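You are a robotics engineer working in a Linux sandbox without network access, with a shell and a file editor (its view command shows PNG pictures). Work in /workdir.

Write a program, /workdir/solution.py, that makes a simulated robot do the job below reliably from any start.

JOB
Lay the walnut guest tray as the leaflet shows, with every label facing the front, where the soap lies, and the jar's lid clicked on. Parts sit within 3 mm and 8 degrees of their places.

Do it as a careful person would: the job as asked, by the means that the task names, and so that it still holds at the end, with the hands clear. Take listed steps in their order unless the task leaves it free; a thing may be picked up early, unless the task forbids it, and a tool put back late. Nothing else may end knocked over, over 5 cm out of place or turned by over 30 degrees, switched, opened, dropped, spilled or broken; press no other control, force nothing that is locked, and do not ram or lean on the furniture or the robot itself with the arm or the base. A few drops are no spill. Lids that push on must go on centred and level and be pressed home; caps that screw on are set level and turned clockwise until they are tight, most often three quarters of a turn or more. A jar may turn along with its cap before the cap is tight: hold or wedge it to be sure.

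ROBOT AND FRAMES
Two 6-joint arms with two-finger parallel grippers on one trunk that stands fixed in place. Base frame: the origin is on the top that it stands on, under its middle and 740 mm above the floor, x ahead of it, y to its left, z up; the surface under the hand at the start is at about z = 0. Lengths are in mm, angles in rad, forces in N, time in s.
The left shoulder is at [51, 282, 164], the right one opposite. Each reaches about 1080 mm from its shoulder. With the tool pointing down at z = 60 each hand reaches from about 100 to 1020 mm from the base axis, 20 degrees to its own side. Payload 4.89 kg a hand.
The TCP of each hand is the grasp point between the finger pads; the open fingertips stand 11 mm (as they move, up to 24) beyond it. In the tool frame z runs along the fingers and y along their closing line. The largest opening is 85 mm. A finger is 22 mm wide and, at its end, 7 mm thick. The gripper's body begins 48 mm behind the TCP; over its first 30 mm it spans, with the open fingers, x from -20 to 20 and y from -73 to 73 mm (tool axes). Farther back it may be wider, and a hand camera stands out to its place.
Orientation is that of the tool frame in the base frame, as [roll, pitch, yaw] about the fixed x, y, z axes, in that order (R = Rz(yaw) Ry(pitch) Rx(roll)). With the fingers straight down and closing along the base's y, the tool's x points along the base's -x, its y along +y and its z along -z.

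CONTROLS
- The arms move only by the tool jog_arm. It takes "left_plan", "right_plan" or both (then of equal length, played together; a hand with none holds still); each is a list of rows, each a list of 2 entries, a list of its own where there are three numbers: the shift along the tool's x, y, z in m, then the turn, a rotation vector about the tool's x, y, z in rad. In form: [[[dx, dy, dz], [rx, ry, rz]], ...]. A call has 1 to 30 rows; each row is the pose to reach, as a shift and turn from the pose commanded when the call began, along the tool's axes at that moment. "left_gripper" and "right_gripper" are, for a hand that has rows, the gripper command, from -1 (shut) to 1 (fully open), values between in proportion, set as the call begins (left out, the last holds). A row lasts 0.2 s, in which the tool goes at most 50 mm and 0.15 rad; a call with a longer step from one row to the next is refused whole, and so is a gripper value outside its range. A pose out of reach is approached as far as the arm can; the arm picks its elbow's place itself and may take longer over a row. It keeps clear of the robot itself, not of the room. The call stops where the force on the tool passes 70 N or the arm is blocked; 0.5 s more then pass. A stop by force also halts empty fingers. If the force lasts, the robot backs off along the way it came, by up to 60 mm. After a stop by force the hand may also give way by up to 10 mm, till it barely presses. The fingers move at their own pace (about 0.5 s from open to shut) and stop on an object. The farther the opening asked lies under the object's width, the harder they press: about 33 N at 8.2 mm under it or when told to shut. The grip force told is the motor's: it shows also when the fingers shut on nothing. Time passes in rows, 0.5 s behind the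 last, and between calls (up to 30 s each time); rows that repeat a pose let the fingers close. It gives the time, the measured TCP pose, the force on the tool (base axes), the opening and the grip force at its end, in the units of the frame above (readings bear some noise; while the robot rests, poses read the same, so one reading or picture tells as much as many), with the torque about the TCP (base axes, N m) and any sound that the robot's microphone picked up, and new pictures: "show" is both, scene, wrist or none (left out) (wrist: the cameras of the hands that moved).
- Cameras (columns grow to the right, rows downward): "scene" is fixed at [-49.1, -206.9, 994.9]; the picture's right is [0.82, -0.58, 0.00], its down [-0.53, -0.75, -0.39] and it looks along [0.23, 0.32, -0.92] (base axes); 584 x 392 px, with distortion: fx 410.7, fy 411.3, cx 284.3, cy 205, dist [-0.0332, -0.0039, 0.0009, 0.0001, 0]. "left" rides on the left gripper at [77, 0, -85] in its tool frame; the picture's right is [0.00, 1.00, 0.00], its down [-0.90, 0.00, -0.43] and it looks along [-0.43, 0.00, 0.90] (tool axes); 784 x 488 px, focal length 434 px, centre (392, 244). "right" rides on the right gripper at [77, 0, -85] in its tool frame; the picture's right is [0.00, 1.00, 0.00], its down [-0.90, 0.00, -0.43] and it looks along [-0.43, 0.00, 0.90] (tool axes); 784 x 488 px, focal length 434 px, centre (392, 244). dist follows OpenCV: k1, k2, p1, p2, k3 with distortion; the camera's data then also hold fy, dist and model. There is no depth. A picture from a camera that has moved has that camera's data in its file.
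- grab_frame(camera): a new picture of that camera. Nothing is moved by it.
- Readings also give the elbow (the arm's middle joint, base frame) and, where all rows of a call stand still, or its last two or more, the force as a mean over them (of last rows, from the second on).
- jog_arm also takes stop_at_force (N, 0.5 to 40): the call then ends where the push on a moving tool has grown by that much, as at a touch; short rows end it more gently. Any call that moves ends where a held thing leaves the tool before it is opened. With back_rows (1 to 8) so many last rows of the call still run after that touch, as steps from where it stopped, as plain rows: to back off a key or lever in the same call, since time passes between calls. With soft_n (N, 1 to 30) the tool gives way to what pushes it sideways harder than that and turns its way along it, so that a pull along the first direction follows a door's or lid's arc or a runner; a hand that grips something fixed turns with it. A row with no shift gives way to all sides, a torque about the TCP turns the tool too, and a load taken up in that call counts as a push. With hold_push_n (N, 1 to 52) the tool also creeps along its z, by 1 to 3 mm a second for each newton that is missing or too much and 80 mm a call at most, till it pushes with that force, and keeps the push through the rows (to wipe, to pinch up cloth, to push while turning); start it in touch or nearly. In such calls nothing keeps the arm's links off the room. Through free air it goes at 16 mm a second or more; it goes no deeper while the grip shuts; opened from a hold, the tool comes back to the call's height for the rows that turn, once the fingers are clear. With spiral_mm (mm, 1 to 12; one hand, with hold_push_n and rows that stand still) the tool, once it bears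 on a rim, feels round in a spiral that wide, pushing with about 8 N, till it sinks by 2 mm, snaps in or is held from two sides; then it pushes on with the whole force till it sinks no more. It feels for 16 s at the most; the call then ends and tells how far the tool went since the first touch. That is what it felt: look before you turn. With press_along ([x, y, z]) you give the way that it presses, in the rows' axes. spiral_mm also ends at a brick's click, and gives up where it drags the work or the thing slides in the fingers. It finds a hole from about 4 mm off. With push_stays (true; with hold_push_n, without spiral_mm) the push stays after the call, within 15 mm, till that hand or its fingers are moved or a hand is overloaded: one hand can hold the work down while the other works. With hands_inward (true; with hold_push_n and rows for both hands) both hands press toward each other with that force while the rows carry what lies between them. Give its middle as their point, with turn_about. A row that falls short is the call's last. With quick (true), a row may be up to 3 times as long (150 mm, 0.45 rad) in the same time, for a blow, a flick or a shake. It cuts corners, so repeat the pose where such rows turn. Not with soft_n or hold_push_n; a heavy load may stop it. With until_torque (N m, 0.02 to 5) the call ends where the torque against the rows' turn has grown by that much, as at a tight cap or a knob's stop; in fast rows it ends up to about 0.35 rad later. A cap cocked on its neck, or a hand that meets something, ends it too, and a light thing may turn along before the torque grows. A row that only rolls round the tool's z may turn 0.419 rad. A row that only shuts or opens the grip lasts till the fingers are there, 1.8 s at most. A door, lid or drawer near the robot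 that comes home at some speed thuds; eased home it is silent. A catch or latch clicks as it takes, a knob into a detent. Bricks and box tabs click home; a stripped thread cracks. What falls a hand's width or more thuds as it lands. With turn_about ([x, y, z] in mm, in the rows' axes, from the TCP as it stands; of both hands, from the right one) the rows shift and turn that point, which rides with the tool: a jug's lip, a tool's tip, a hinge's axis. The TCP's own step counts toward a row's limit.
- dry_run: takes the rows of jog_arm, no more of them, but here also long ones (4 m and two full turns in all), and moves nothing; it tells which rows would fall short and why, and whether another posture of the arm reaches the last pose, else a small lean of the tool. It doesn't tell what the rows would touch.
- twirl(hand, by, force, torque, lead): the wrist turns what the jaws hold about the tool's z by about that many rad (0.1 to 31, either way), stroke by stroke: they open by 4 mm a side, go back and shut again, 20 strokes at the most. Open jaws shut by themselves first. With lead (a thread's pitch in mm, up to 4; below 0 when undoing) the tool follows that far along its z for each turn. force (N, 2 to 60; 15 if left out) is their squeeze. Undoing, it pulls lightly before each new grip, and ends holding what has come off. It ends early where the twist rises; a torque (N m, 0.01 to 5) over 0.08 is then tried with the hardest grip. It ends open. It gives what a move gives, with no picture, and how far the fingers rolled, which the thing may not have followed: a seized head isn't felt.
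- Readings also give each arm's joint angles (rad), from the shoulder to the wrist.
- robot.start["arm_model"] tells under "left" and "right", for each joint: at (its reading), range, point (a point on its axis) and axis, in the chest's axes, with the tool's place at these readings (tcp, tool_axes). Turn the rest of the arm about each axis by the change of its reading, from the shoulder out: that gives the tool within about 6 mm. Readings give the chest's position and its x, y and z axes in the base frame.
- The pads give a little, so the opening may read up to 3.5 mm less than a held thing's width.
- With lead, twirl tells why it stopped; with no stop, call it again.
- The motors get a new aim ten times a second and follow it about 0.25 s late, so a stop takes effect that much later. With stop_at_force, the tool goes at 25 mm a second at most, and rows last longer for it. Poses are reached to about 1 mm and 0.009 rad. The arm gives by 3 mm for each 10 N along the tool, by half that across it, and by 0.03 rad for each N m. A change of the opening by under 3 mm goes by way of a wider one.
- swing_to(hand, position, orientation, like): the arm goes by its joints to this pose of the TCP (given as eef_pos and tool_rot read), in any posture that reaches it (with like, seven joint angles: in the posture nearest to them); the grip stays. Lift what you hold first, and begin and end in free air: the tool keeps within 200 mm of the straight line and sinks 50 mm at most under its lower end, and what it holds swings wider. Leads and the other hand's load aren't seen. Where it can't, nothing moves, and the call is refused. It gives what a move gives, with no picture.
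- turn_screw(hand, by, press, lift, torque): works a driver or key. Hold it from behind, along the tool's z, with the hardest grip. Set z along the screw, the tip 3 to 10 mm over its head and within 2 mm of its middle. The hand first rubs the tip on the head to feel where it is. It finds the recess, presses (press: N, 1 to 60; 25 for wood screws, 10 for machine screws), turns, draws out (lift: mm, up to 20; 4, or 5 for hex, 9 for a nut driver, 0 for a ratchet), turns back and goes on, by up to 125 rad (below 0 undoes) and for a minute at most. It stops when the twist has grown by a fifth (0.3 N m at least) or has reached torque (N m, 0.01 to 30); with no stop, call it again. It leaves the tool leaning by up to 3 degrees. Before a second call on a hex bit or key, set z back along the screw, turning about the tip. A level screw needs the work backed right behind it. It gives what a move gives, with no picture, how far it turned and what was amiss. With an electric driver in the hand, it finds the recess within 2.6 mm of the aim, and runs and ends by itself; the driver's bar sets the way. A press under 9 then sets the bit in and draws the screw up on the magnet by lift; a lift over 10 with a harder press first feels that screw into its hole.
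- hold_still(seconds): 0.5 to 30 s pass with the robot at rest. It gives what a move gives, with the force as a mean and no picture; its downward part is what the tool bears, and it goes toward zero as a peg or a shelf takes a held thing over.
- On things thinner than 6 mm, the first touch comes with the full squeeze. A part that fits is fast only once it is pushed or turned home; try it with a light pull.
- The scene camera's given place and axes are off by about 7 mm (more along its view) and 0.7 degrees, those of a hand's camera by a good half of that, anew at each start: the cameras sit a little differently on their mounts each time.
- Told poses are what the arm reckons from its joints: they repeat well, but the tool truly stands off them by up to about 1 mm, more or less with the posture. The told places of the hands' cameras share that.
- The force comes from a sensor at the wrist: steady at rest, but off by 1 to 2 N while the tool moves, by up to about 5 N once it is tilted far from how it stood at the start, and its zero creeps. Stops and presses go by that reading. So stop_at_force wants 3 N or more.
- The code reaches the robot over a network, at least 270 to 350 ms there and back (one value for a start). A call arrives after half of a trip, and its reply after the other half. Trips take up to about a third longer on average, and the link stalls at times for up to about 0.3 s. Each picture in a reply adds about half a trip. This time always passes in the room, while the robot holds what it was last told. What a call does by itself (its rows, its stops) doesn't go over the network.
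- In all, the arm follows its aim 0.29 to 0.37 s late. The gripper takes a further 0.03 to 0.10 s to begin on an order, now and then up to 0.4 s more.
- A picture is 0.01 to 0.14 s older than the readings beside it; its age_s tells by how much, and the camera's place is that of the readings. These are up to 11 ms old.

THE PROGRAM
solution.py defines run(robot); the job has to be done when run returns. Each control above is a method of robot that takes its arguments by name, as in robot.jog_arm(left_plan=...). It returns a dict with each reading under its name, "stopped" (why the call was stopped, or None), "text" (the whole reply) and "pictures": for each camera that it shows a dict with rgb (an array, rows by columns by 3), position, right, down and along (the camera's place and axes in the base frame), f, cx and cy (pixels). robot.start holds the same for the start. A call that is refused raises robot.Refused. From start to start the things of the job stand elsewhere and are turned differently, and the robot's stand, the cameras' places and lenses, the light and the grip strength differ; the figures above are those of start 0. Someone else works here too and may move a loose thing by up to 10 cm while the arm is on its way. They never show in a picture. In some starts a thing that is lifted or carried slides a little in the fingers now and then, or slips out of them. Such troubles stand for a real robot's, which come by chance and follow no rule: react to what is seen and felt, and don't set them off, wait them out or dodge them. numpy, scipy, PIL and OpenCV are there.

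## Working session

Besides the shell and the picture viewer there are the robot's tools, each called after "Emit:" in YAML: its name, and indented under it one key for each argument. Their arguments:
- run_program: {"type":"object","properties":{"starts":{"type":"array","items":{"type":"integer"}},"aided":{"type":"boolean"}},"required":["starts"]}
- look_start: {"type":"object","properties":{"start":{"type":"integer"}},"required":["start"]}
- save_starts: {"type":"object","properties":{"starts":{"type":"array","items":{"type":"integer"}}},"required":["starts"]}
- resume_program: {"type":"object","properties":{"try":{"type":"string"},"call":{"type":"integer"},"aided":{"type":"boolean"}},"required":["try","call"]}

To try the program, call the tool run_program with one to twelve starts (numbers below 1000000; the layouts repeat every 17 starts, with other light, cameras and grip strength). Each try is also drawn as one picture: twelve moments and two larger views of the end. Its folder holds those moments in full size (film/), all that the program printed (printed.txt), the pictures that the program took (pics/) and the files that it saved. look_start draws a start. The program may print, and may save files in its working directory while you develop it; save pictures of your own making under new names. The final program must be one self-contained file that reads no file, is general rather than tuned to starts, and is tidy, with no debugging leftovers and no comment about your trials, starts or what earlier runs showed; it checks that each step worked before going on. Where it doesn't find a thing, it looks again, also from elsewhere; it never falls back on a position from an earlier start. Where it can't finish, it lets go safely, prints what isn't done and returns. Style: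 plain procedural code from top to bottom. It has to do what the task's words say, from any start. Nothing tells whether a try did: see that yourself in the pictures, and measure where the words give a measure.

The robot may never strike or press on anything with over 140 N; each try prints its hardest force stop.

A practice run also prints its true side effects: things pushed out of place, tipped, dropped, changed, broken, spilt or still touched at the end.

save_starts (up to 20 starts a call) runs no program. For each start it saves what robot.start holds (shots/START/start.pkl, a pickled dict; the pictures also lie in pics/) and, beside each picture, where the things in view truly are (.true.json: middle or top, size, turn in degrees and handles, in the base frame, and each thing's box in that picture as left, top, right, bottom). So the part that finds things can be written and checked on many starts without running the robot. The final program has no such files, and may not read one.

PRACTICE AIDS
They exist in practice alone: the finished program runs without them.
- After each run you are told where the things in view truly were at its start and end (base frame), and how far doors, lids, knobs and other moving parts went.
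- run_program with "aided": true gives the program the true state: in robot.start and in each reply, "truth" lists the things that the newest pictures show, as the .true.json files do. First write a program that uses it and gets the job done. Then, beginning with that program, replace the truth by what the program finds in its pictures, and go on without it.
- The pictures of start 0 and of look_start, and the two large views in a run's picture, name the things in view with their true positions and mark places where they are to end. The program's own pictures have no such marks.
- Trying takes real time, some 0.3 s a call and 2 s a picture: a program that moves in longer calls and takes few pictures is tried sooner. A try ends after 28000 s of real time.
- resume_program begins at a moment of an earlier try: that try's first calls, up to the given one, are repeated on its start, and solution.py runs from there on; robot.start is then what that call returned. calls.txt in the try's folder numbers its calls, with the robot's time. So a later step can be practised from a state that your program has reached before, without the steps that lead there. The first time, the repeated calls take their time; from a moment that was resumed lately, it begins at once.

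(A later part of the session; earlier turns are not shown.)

View /workdir/tmp/m1.png

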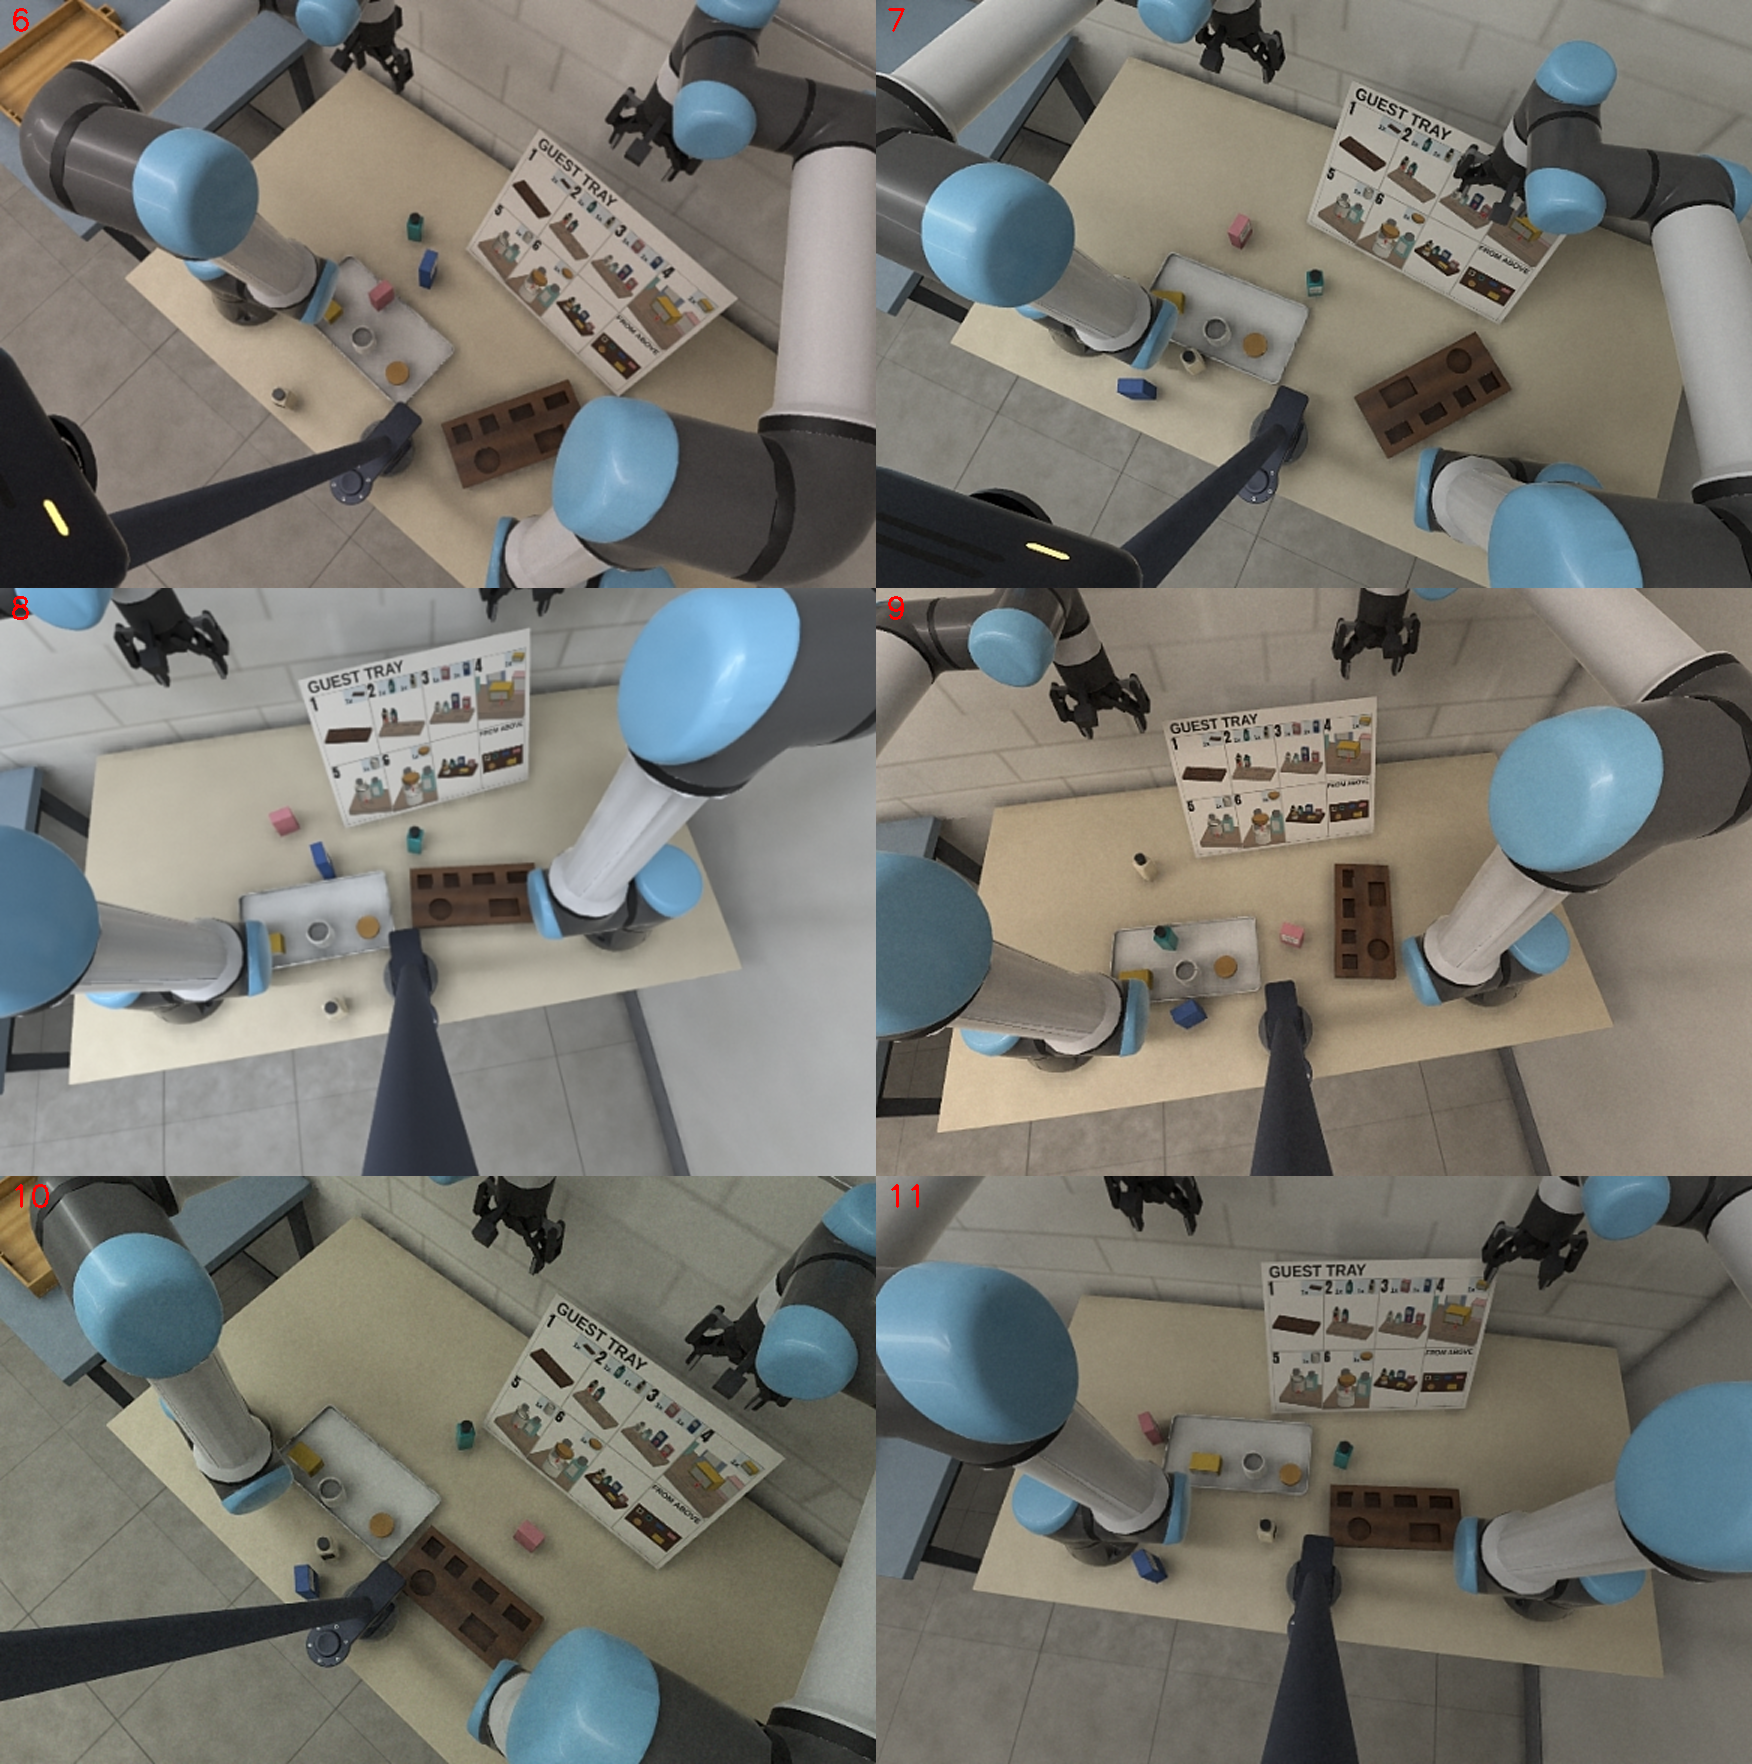

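View /workdir/tmp/m2.png

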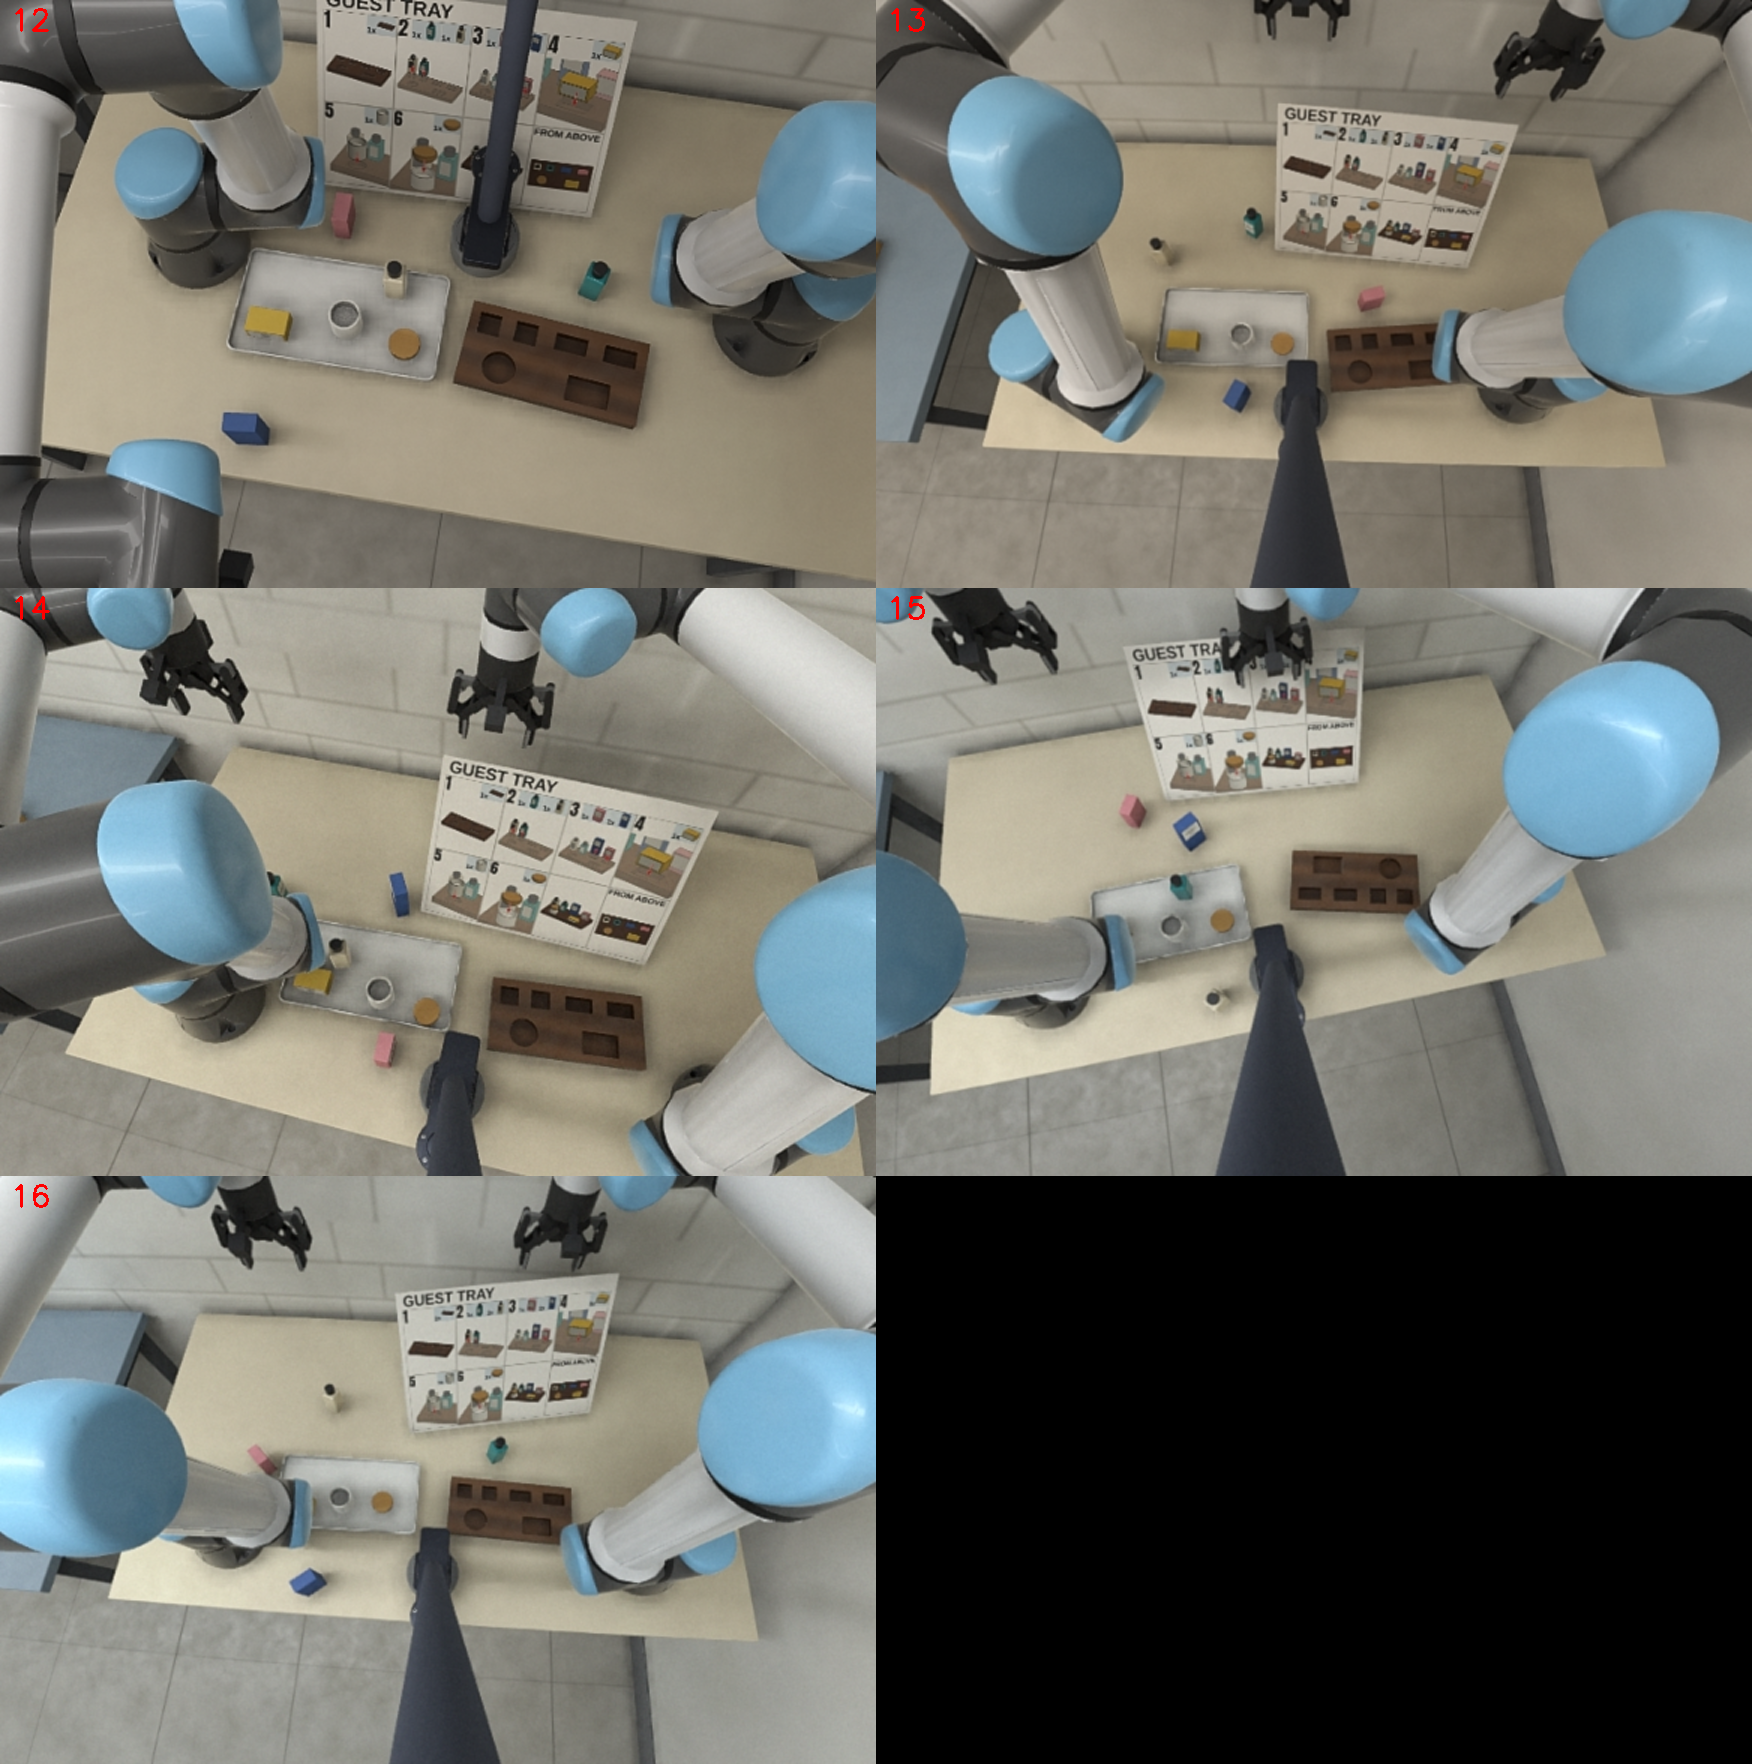

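```bash
cd /workdir; cat > solution.py <<'EOF'
import numpy as np, cv2, os, pickle, time
from scipy.spatial.transform import Rotation as Rot

def pose(r,h):
    return np.array(r[h+'_eef_pos'],float), Rot.from_euler('xyz',r[h+'_tool_rot']).as_matrix()

def rows_to(p0,R0,p1,R1):
    rv=Rot.from_matrix(R0.T@R1).as_rotvec(); d=R0.T@(p1-p0)/1000
    n=max(1,int(np.ceil(max(np.linalg.norm(d)/0.045,np.linalg.norm(rv)/0.14))))
    return [[list(d*k/n),list(rv*k/n)] for k in range(1,n+1)]

def down(yaw,tilt=0):
    # camera looks toward heading yaw
    return Rot.from_euler('z',yaw,degrees=True).as_matrix()@Rot.from_euler('y',-tilt,degrees=True).as_matrix()@np.diag([-1.,1,-1])

def run(robot):
    print(os.getcwd(), os.listdir('.'), [m for m in dir(robot) if not m.startswith('__')])
    r=robot.start
    print(r.keys()); print(r.get('truth'))
    def go(h,p,R,**k):
        nonlocal r
        p0,R0=pose(r,h)
        r=robot.jog_arm(**{h+'_plan':rows_to(p0,R0,np.array(p,float),R)},**k)
        print(r['text']); print(r['stopped'])
    go('right',[500,-220,400],down(0))
    go('right',[330,-220,350],down(0))
    go('right',[330,-100,260],down(0,30),show='both')
    go('right',[330,-100,170],down(0,30),show='wrist')
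    go('right',[330,-130,250],down(0,30))
    go('right',[330,-300,350],down(0,0))
    go('left',[499,256,380],down(0))
    go('left',[330,256,350],down(0))
    go('left',[330,110,260],down(0,30),show='wrist')
    go('left',[330,110,170],down(0,30),show='wrist')
    go('left',[250,180,200],down(0,0),show='both')
    p0,R0=pose(r,'left')
    d=robot.dry_run(left_plan=rows_to(p0,R0,np.array([-41,235,150.]),down(0)))
    print(d)
    d=robot.dry_run(left_plan=rows_to(p0,R0,np.array([20,20,150.]),down(0)))
    print(d)
    d=robot.grab_frame(camera='left')
    print(d.keys(), d['text'])
EOF
```

```text
(no output)
```

Emit:
run_program:
  starts: [0]
  aided: true

```text
start 0: the program ran to its end; ended at 20 s after 14 calls; force stops 0; side effects: none; picture: runs/002_start0/film.png
truly, at the start (base frame, mm): walnut guest tray middle [152.0, -145.0, 11.0], turned -83.0 degrees; body lotion bottle middle [300.0, 330.0, 41.0], turned 166.0 degrees; mouth rinse bottle middle [315.0, -14.0, 41.0], turned -77.0 degrees; dental kit carton middle [-41.0, 235.0, 45.0], turned -16.0 degrees; shower cap carton middle [285.0, 152.0, 31.0], turned -109.0 degrees; wrapped face soap middle [124.0, 285.0, 19.0], turned -90.0 degrees; cotton pad jar middle [126.0, 180.0, 27.0], turned -90.0 degrees; bamboo jar lid middle [127.0, 74.0, 13.0], turned 79.0 degrees; guest tray leaflet middle [481.0, 19.0, 133.0], turned -92.0 degrees; white supply tray middle [160.0, 190.0, 7.0], turned -90.0 degrees
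truly, at the end (base frame, mm): walnut guest tray middle [152.0, -145.0, 11.0], turned -83.0 degrees; body lotion bottle middle [300.0, 330.0, 41.0], turned 166.0 degrees; mouth rinse bottle middle [315.0, -14.0, 41.0], turned -77.0 degrees; dental kit carton middle [-41.0, 235.0, 45.0], turned -16.0 degrees; shower cap carton middle [285.0, 152.0, 31.0], turned -109.0 degrees; wrapped face soap middle [124.0, 285.0, 19.0], turned -90.0 degrees; cotton pad jar middle [126.0, 180.0, 27.0], turned -90.0 degrees; bamboo jar lid middle [127.0, 74.0, 13.0], turned 79.0 degrees; white supply tray middle [160.0, 190.0, 7.0], turned -90.0 degrees; guest tray leaflet middle [481.0, 19.0, 133.0], turned -92.0 degrees
op_z': [4.0, 50.0]}, {'name': 'bamboo jar lid', 'centre': [127.0, 74.0, 13.0], 'size': [45.0, 45.0, 17.0], 'yaw': 79.0, 'tilt': 0, 'foot_top_z': [4.0, 21.0]}, {'name': 'white supply tray', 'centre': [160.0, 190.0, 7.0], 'size': [300.0, 160.0, 14.0], 'yaw': -90.0, 'tilt': 0, 'foot_top_z': [0.0, 14.0]}, {'name': 'guest tray leaflet', 'centre': [481.0, 19.0, 133.0], 'size': [420.0, 193.0, 265.0], 'yaw': -92.0, 'tilt': 0, 'foot_top_z': [0.0, 265.0]}], 'pictures': {}}
{'stopped': None, 'text': "left hand would fall short: row 7 (row 7: the arm would meet the robot's body; short by 24.0 mm and 0.0 rad; no clear posture reaches the last pose from here; it does with the tool turned by [-0.262, 0.0, 0.0] rad about the base axes)", 'left hand would fall short': "row 7 (row 7: the arm would meet the robot's body; short by 24.0 mm and 0.0 rad; no clear posture reaches the last pose from here; it does with the tool turned by [-0.262, 0.0, 0.0] rad about the base axes)", 'truth': [{'name': 'walnut guest tray', 'centre': [152.0, -145.0, 11.0], 'size': [256.0, 122.0, 21.0], 'yaw':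 -83.0, 'tilt': 0, 'foot_top_z': [0.0, 21.0]}, {'name': 'body lotion bottle', 'centre': [300.0, 330.0, 41.0], 'size': [30.0, 30.0, 82.0], 'yaw': 166.0, 'tilt': 0, 'foot_top_z': [0.0, 82.0]}, {'name': 'mouth rinse bottle', 'centre': [315.0, -14.0, 41.0], 'size': [30.0, 30.0, 82.0], 'yaw': -77.0, 'tilt': 0, 'foot_top_z': [0.0, 82.0]}, {'name': 'dental kit carton', 'centre': [-41.0, 235.0, 45.0], 'size': [44.0, 24.0, 90.0], 'yaw': -16.0, 'tilt': 0, 'foot_top_z': [0.0, 90.0]}, {'name': 'shower cap carton', 'centre': [285.0, 152.0, 31.0], 'size': [44.0, 24.0, 62.0], 'yaw': -109.0, 'tilt': 0, 'foot_top_z': [0.0, 62.0]}, {'name': 'wrapped face soap', 'centre': [124.0, 285.0, 19.0], 'size': [58.0, 36.0, 30.0], 'yaw': -90.0, 'tilt': 0, 'foot_top_z': [4.0, 34.0]}, {'name': 'cotton pad jar', 'centre': [126.0, 180.0, 27.0], 'size': [45.0, 45.0, 46.0], 'yaw': -90.0, 'tilt': 0, 'foot_top_z': [4.0, 50.0]}, {'name': 'bamboo jar lid', 'centre': [127.0, 74.0, 13.0], 'size': [45.0, 45.0, 17.0], 'yaw': 79.0, 'tilt': 0, 'foot_top_z': [4.0, 21.0]}, {'name': 'white supply tray', 'centre': [160.0, 190.0, 7.0], 'size': [300.0, 160.0, 14.0], 'yaw': -90.0, 'tilt': 0, 'foot_top_z': [0.0, 14.0]}, {'name': 'guest tray leaflet', 'centre': [481.0, 19.0, 133.0], 'size': [420.0, 193.0, 265.0], 'yaw': -92.0, 'tilt': 0, 'foot_top_z': [0.0, 265.0]}], 'pictures': {}}
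dict_keys(['stopped', 'text', 'taken', 'truth', 'pictures']) taken
```

```bash
cd /workdir; ls -R runs/002_start0; cut -c1-300 runs/002_start0/printed.txt | head -60; cat runs/002_start0/calls.txt | cut -c1-200
```

```text
runs/002_start0:
calls.txt
film
film.png
pics
printed.txt
solution.py

runs/002_start0/film:
00_0s.png
01_0s.png
02_5s.png
03_5s.png
04_10s.png
05_10s.png
06_15s.png
07_15s.png
08_19s.png
09_19s.png
10_20s.png
11_20s.png

runs/002_start0/pics:
000_left.json
000_left.png
000_right.json
000_right.png
000_scene.json
000_scene.png
003_right.json
003_right.png
003_scene.json
003_scene.png
004_right.json
004_right.png
010_left.json
010_left.png
012_left.json
012_left.png
013_left.json
013_left.png
013_scene.json
013_scene.png
016_left.json
016_left.png
/workdir/runs/002_start0 ['.link', 'solution.py', 'printed.txt', 'pics'] ['Refused', '_answer', '_n', 'start']
dict_keys(['stopped', 'text', 'clock', 'left_eef_pos', 'left_tool_rot', 'left_contact_force', 'left_moment', 'left_gripper_width', 'left_finger_force', 'left_joint angles', 'left_elbow', 'right_eef_pos', 'right_tool_rot', 'right_contact_force', 'right_moment', 'right_gripper_width', 'right_finger_fo
[{'name': 'walnut guest tray', 'centre': [152.0, -145.0, 11.0], 'size': [256.0, 122.0, 21.0], 'yaw': -83.0, 'tilt': 0, 'foot_top_z': [0.0, 21.0]}, {'name': 'body lotion bottle', 'centre': [300.0, 330.0, 41.0], 'size': [30.0, 30.0, 82.0], 'yaw': 166.0, 'tilt': 0, 'foot_top_z': [0.0, 82.0]}, {'name': 
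clock: 1.2
left_eef_pos: [499.1, 256.1, 278.1]
left_tool_rot: [-3.142, 0.0, 3.14]
left_contact_force: [0.2, 0.3, -0.2]
left_moment: [-0.07, 0.03, 0.0]
left_gripper_width: 85.1
left_finger_force: 0.0
left_joint angles: [0.068, -0.087, 0.0, 1.831, 1.744, 1.571, 0.066]
left_elbow: [23.1, 416.0, 586.9]
right_eef_pos: [499.5, -219.9, 399.2]
right_tool_rot: [3.142, 0.002, 3.142]
right_contact_force: [0.2, -0.3, -0.4]
right_moment: [0.05, 0.04, -0.01]
right_gripper_width: 85.1
right_finger_force: 0.0
right_joint angles: [0.147, -0.058, 0.0, 1.492, 1.436, 1.571, 0.147]
right_elbow: [35.0, -416.9, 587.9]
right joints allow a turn about the tool's z of: [2.793, -3.142]
chest position: [0.0, -0.1, 164.0]
chest axes: [[1.0, 0.0, 0.0], [0.0, 1.0, 0.0], [0.0, 0.0, 1.0]]
None
clock: 3.1
left_eef_pos: [499.0, 256.0, 278.1]
left_tool_rot: [-3.142, 0.0, 3.14]
left_contact_force: [0.2, 0.0, -0.1]
left_moment: [-0.01, 0.02, 0.0]
left_gripper_width: 85.1
left_finger_force: 0.1
left_joint angles: [0.068, -0.087, 0.0, 1.831, 1.744, 1.571, 0.066]
left_elbow: [23.0, 415.1, 587.1]
right_eef_pos: [329.9, -220.1, 350.9]
right_tool_rot: [3.142, 0.002, 3.142]
right_contact_force: [-0.1, -0.2, 0.0]
right_moment: [0.03, 0.02, 0.0]
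right_gripper_width: 85.1
right_finger_force: 0.0
right_joint angles: [0.227, -0.442, 0.0, 1.899, 1.459, 1.571, 0.229]
right_elbow: [-118.9, -454.1, 548.1]
right joints allow a turn about the tool's z of: [2.793, -3.142]
chest position: [-0.1, -0.1, 164.0]
chest axes: [[1.0, -0.0001, 0.0], [0.0001, 1.0, 0.0], [0.0, 0.0, 1.0]]
None
clock: 4.9
left_eef_pos: [499.0, 256.3, 278.1]
left_tool_rot: [-3.142, 0.0, 3.14]
left_contact_force: [0.6, 0.2, -0.2]
left_moment: [-0.04, 0.08, -0.01]
left_gripper_width: 85.1
left_finger_force: 0.0
left_joint angles: [0.066, -0.087, 0.0, 1.831, 1.744, 1.571, 0.066]
left_elbow: [23.3, 416.0, 587.2]
right_eef_pos: [330.0, -100.0, 260.8]
right_tool_rot: [-3.138, 0.52, 3.136]
right_contact_force: [1.6, -0.1, -0.8]
right_moment: [0.03, 0.16, 0.02]
right_gripper_width: 85.1
right_finger_force: 0.1
1 1.2 s jog_arm
2 3.1 s jog_arm
3 4.9 s jog_arm
4 6.7 s jog_arm
5 8.2 s jog_arm
6 10.2 s jog_arm
7 11.7 s jog_arm
8 13.5 s jog_arm
9 15.2 s jog_arm
10 16.8 s jog_arm
11 18.7 s jog_arm
12 19.3 s dry_run
13 19.8 s dry_run
14 20.1 s grab_frame
```

View /workdir/runs/002_start0/film.png

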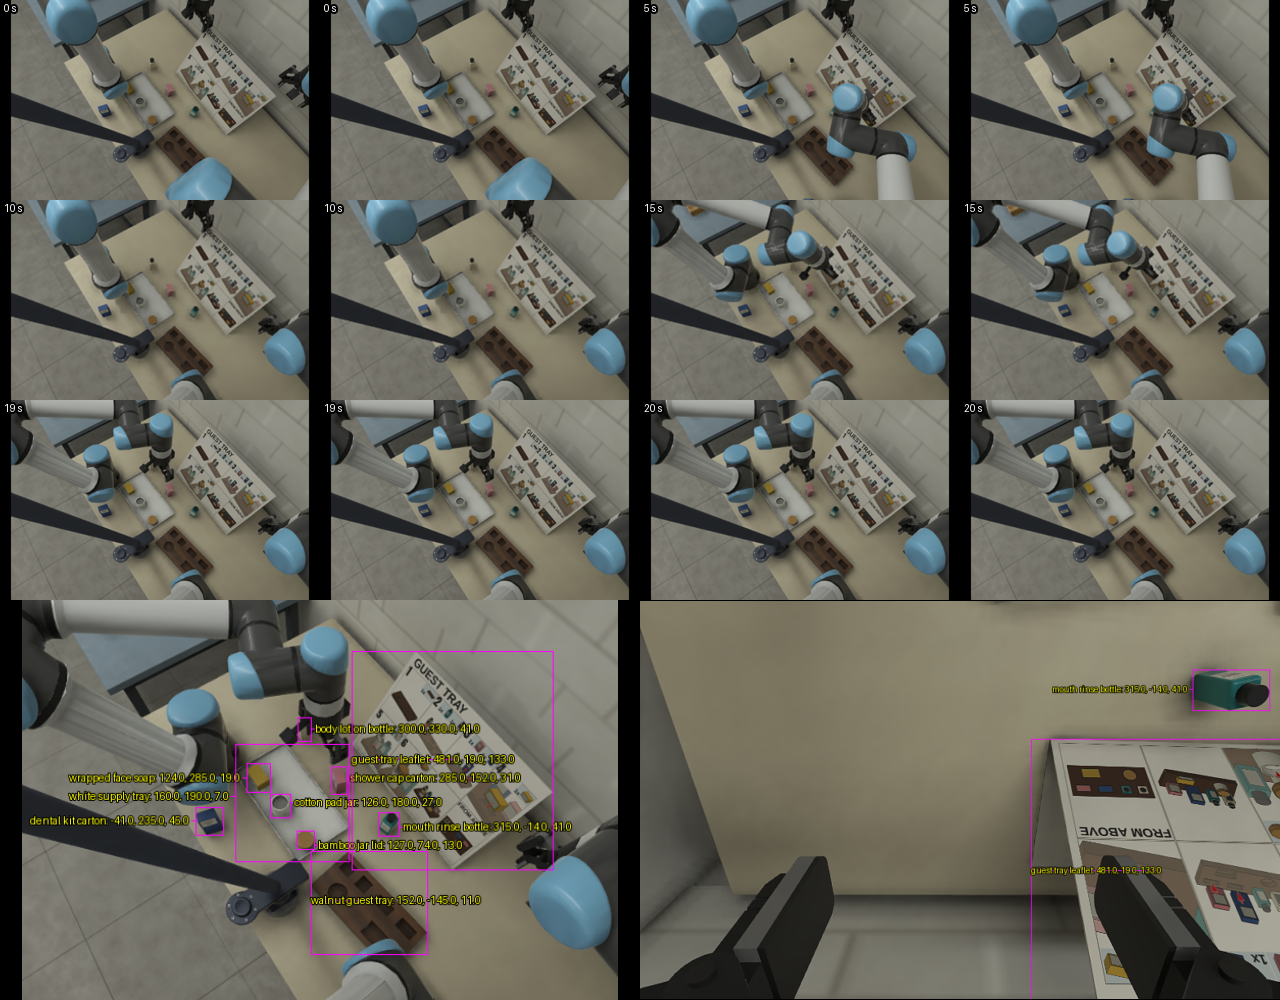

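```bash
cd /workdir; python3 -c "
import cv2,numpy as np
P='runs/002_start0/pics/'
ims=[cv2.imread(P+n+'.png')[::-1,::-1] for n in ['010_left','003_right','012_left','004_right']]
cv2.imwrite('tmp/a.png',np.vstack([np.hstack(ims[:2]),np.hstack(ims[2:])]))
"
```

```text
(no output)
```

View /workdir/tmp/a.png

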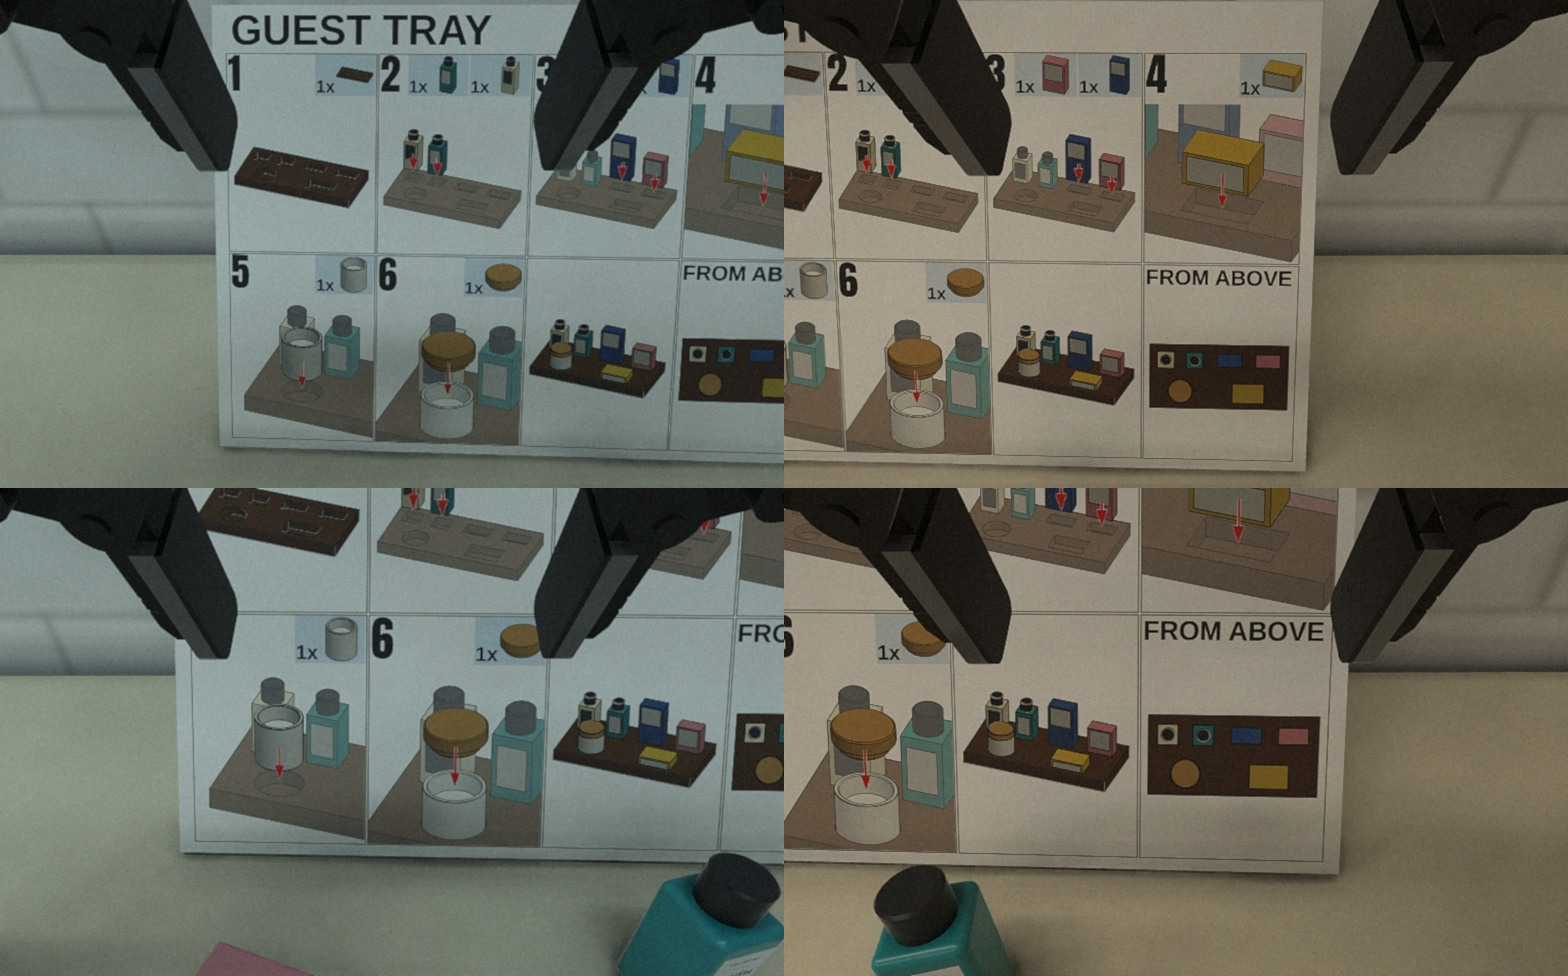

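View /workdir/runs/002_start0/pics/013_left.png

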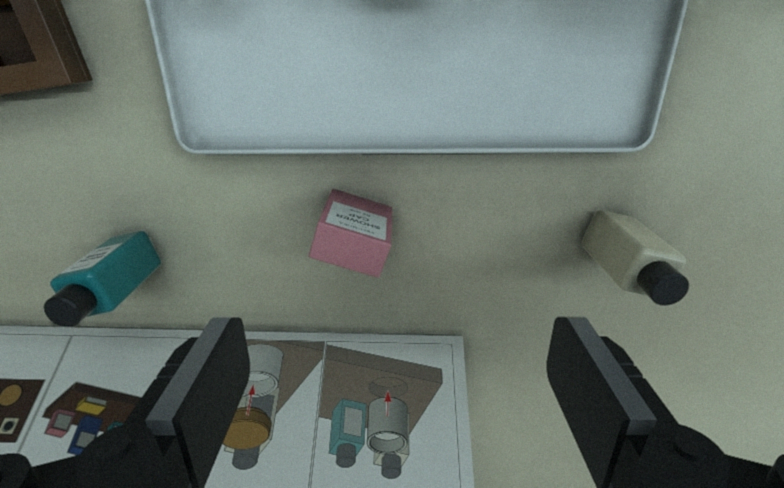

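```bash
cd /workdir; mkdir -p dev; cat > dev/topdown.py <<'EOF'
import pickle,cv2,numpy as np,json
def proj(c,P):
    d=P-c['position']; z=d@c['along']; x=d@c['right']/z; y=d@c['down']/z
    if 'dist' in c:
        k1,k2,p1,p2,k3=c['dist']; r=x*x+y*y; g=1+k1*r+k2*r*r+k3*r**3
        x,y=x*g+2*p1*x*y+p2*(r+2*x*x), y*g+p1*(r+2*y*y)+2*p2*x*y
    return np.stack([c['cx']+c['f']*x,c['cy']+c.get('fy',c['f'])*y],-1)
if __name__=='__main__':
    ims=[];lf=[]
    for s in range(17):
        d=pickle.load(open(f'shots/{s}/start.pkl','rb')); c=d['pictures']['scene']
        X,Y=np.meshgrid(np.arange(750,-450,-4.),np.arange(950,-950,-4.),indexing='ij')
        uv=proj(c,np.stack([X,Y,0*X],-1)).astype('f4')
        im=cv2.remap(c['rgb'][...,::-1].copy(),uv[...,0],uv[...,1],1)
        for x in range(-400,750,200): cv2.line(im,(0,(750-x)//4),(475,(750-x)//4),(0,0,255) if x else (0,255,0),1)
        for y in (-800,-700,-600,0,600,700,800): cv2.line(im,((950-y)//4,0),((950-y)//4,300),(255,0,0),1)
        cv2.putText(im,str(s),(5,25),0,.8,(0,255,255),2)
        ims.append(im)
        T=[t for t in json.load(open(f'shots/{s}/pics/000_scene.true.json'))['things'] if 'leaf' in t['name']]
        if T:
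            t=T[0]; a=np.radians(t['yaw']); ex=np.array([np.cos(a),np.sin(a),0]); ey=np.array([-np.sin(a),np.cos(a),0])
            U,V=np.meshgrid(np.arange(-20,230,.8),np.arange(.5,-.05,-.0025))
            P=np.array(t['centre'])*[1,1,0]+U[...,None]*ex+((V-.5)*193)[...,None]*ey+(V*265)[...,None]*np.array([0,0,1])
            uv=proj(c,P).astype('f4'); lf.append(cv2.remap(c['rgb'][...,::-1].copy(),uv[...,0],uv[...,1],2))
    ims+= [ims[0]*0]*3
    cv2.imwrite('tmp/a.png',np.vstack([np.hstack(ims[i:i+4]) for i in range(0,20,4)]))
    cv2.imwrite('tmp/b.png',np.vstack([np.hstack(lf[i:i+4]) for i in range(0,16,4)]))
EOF
python3 dev/topdown.py
```

```text
(no output)
```

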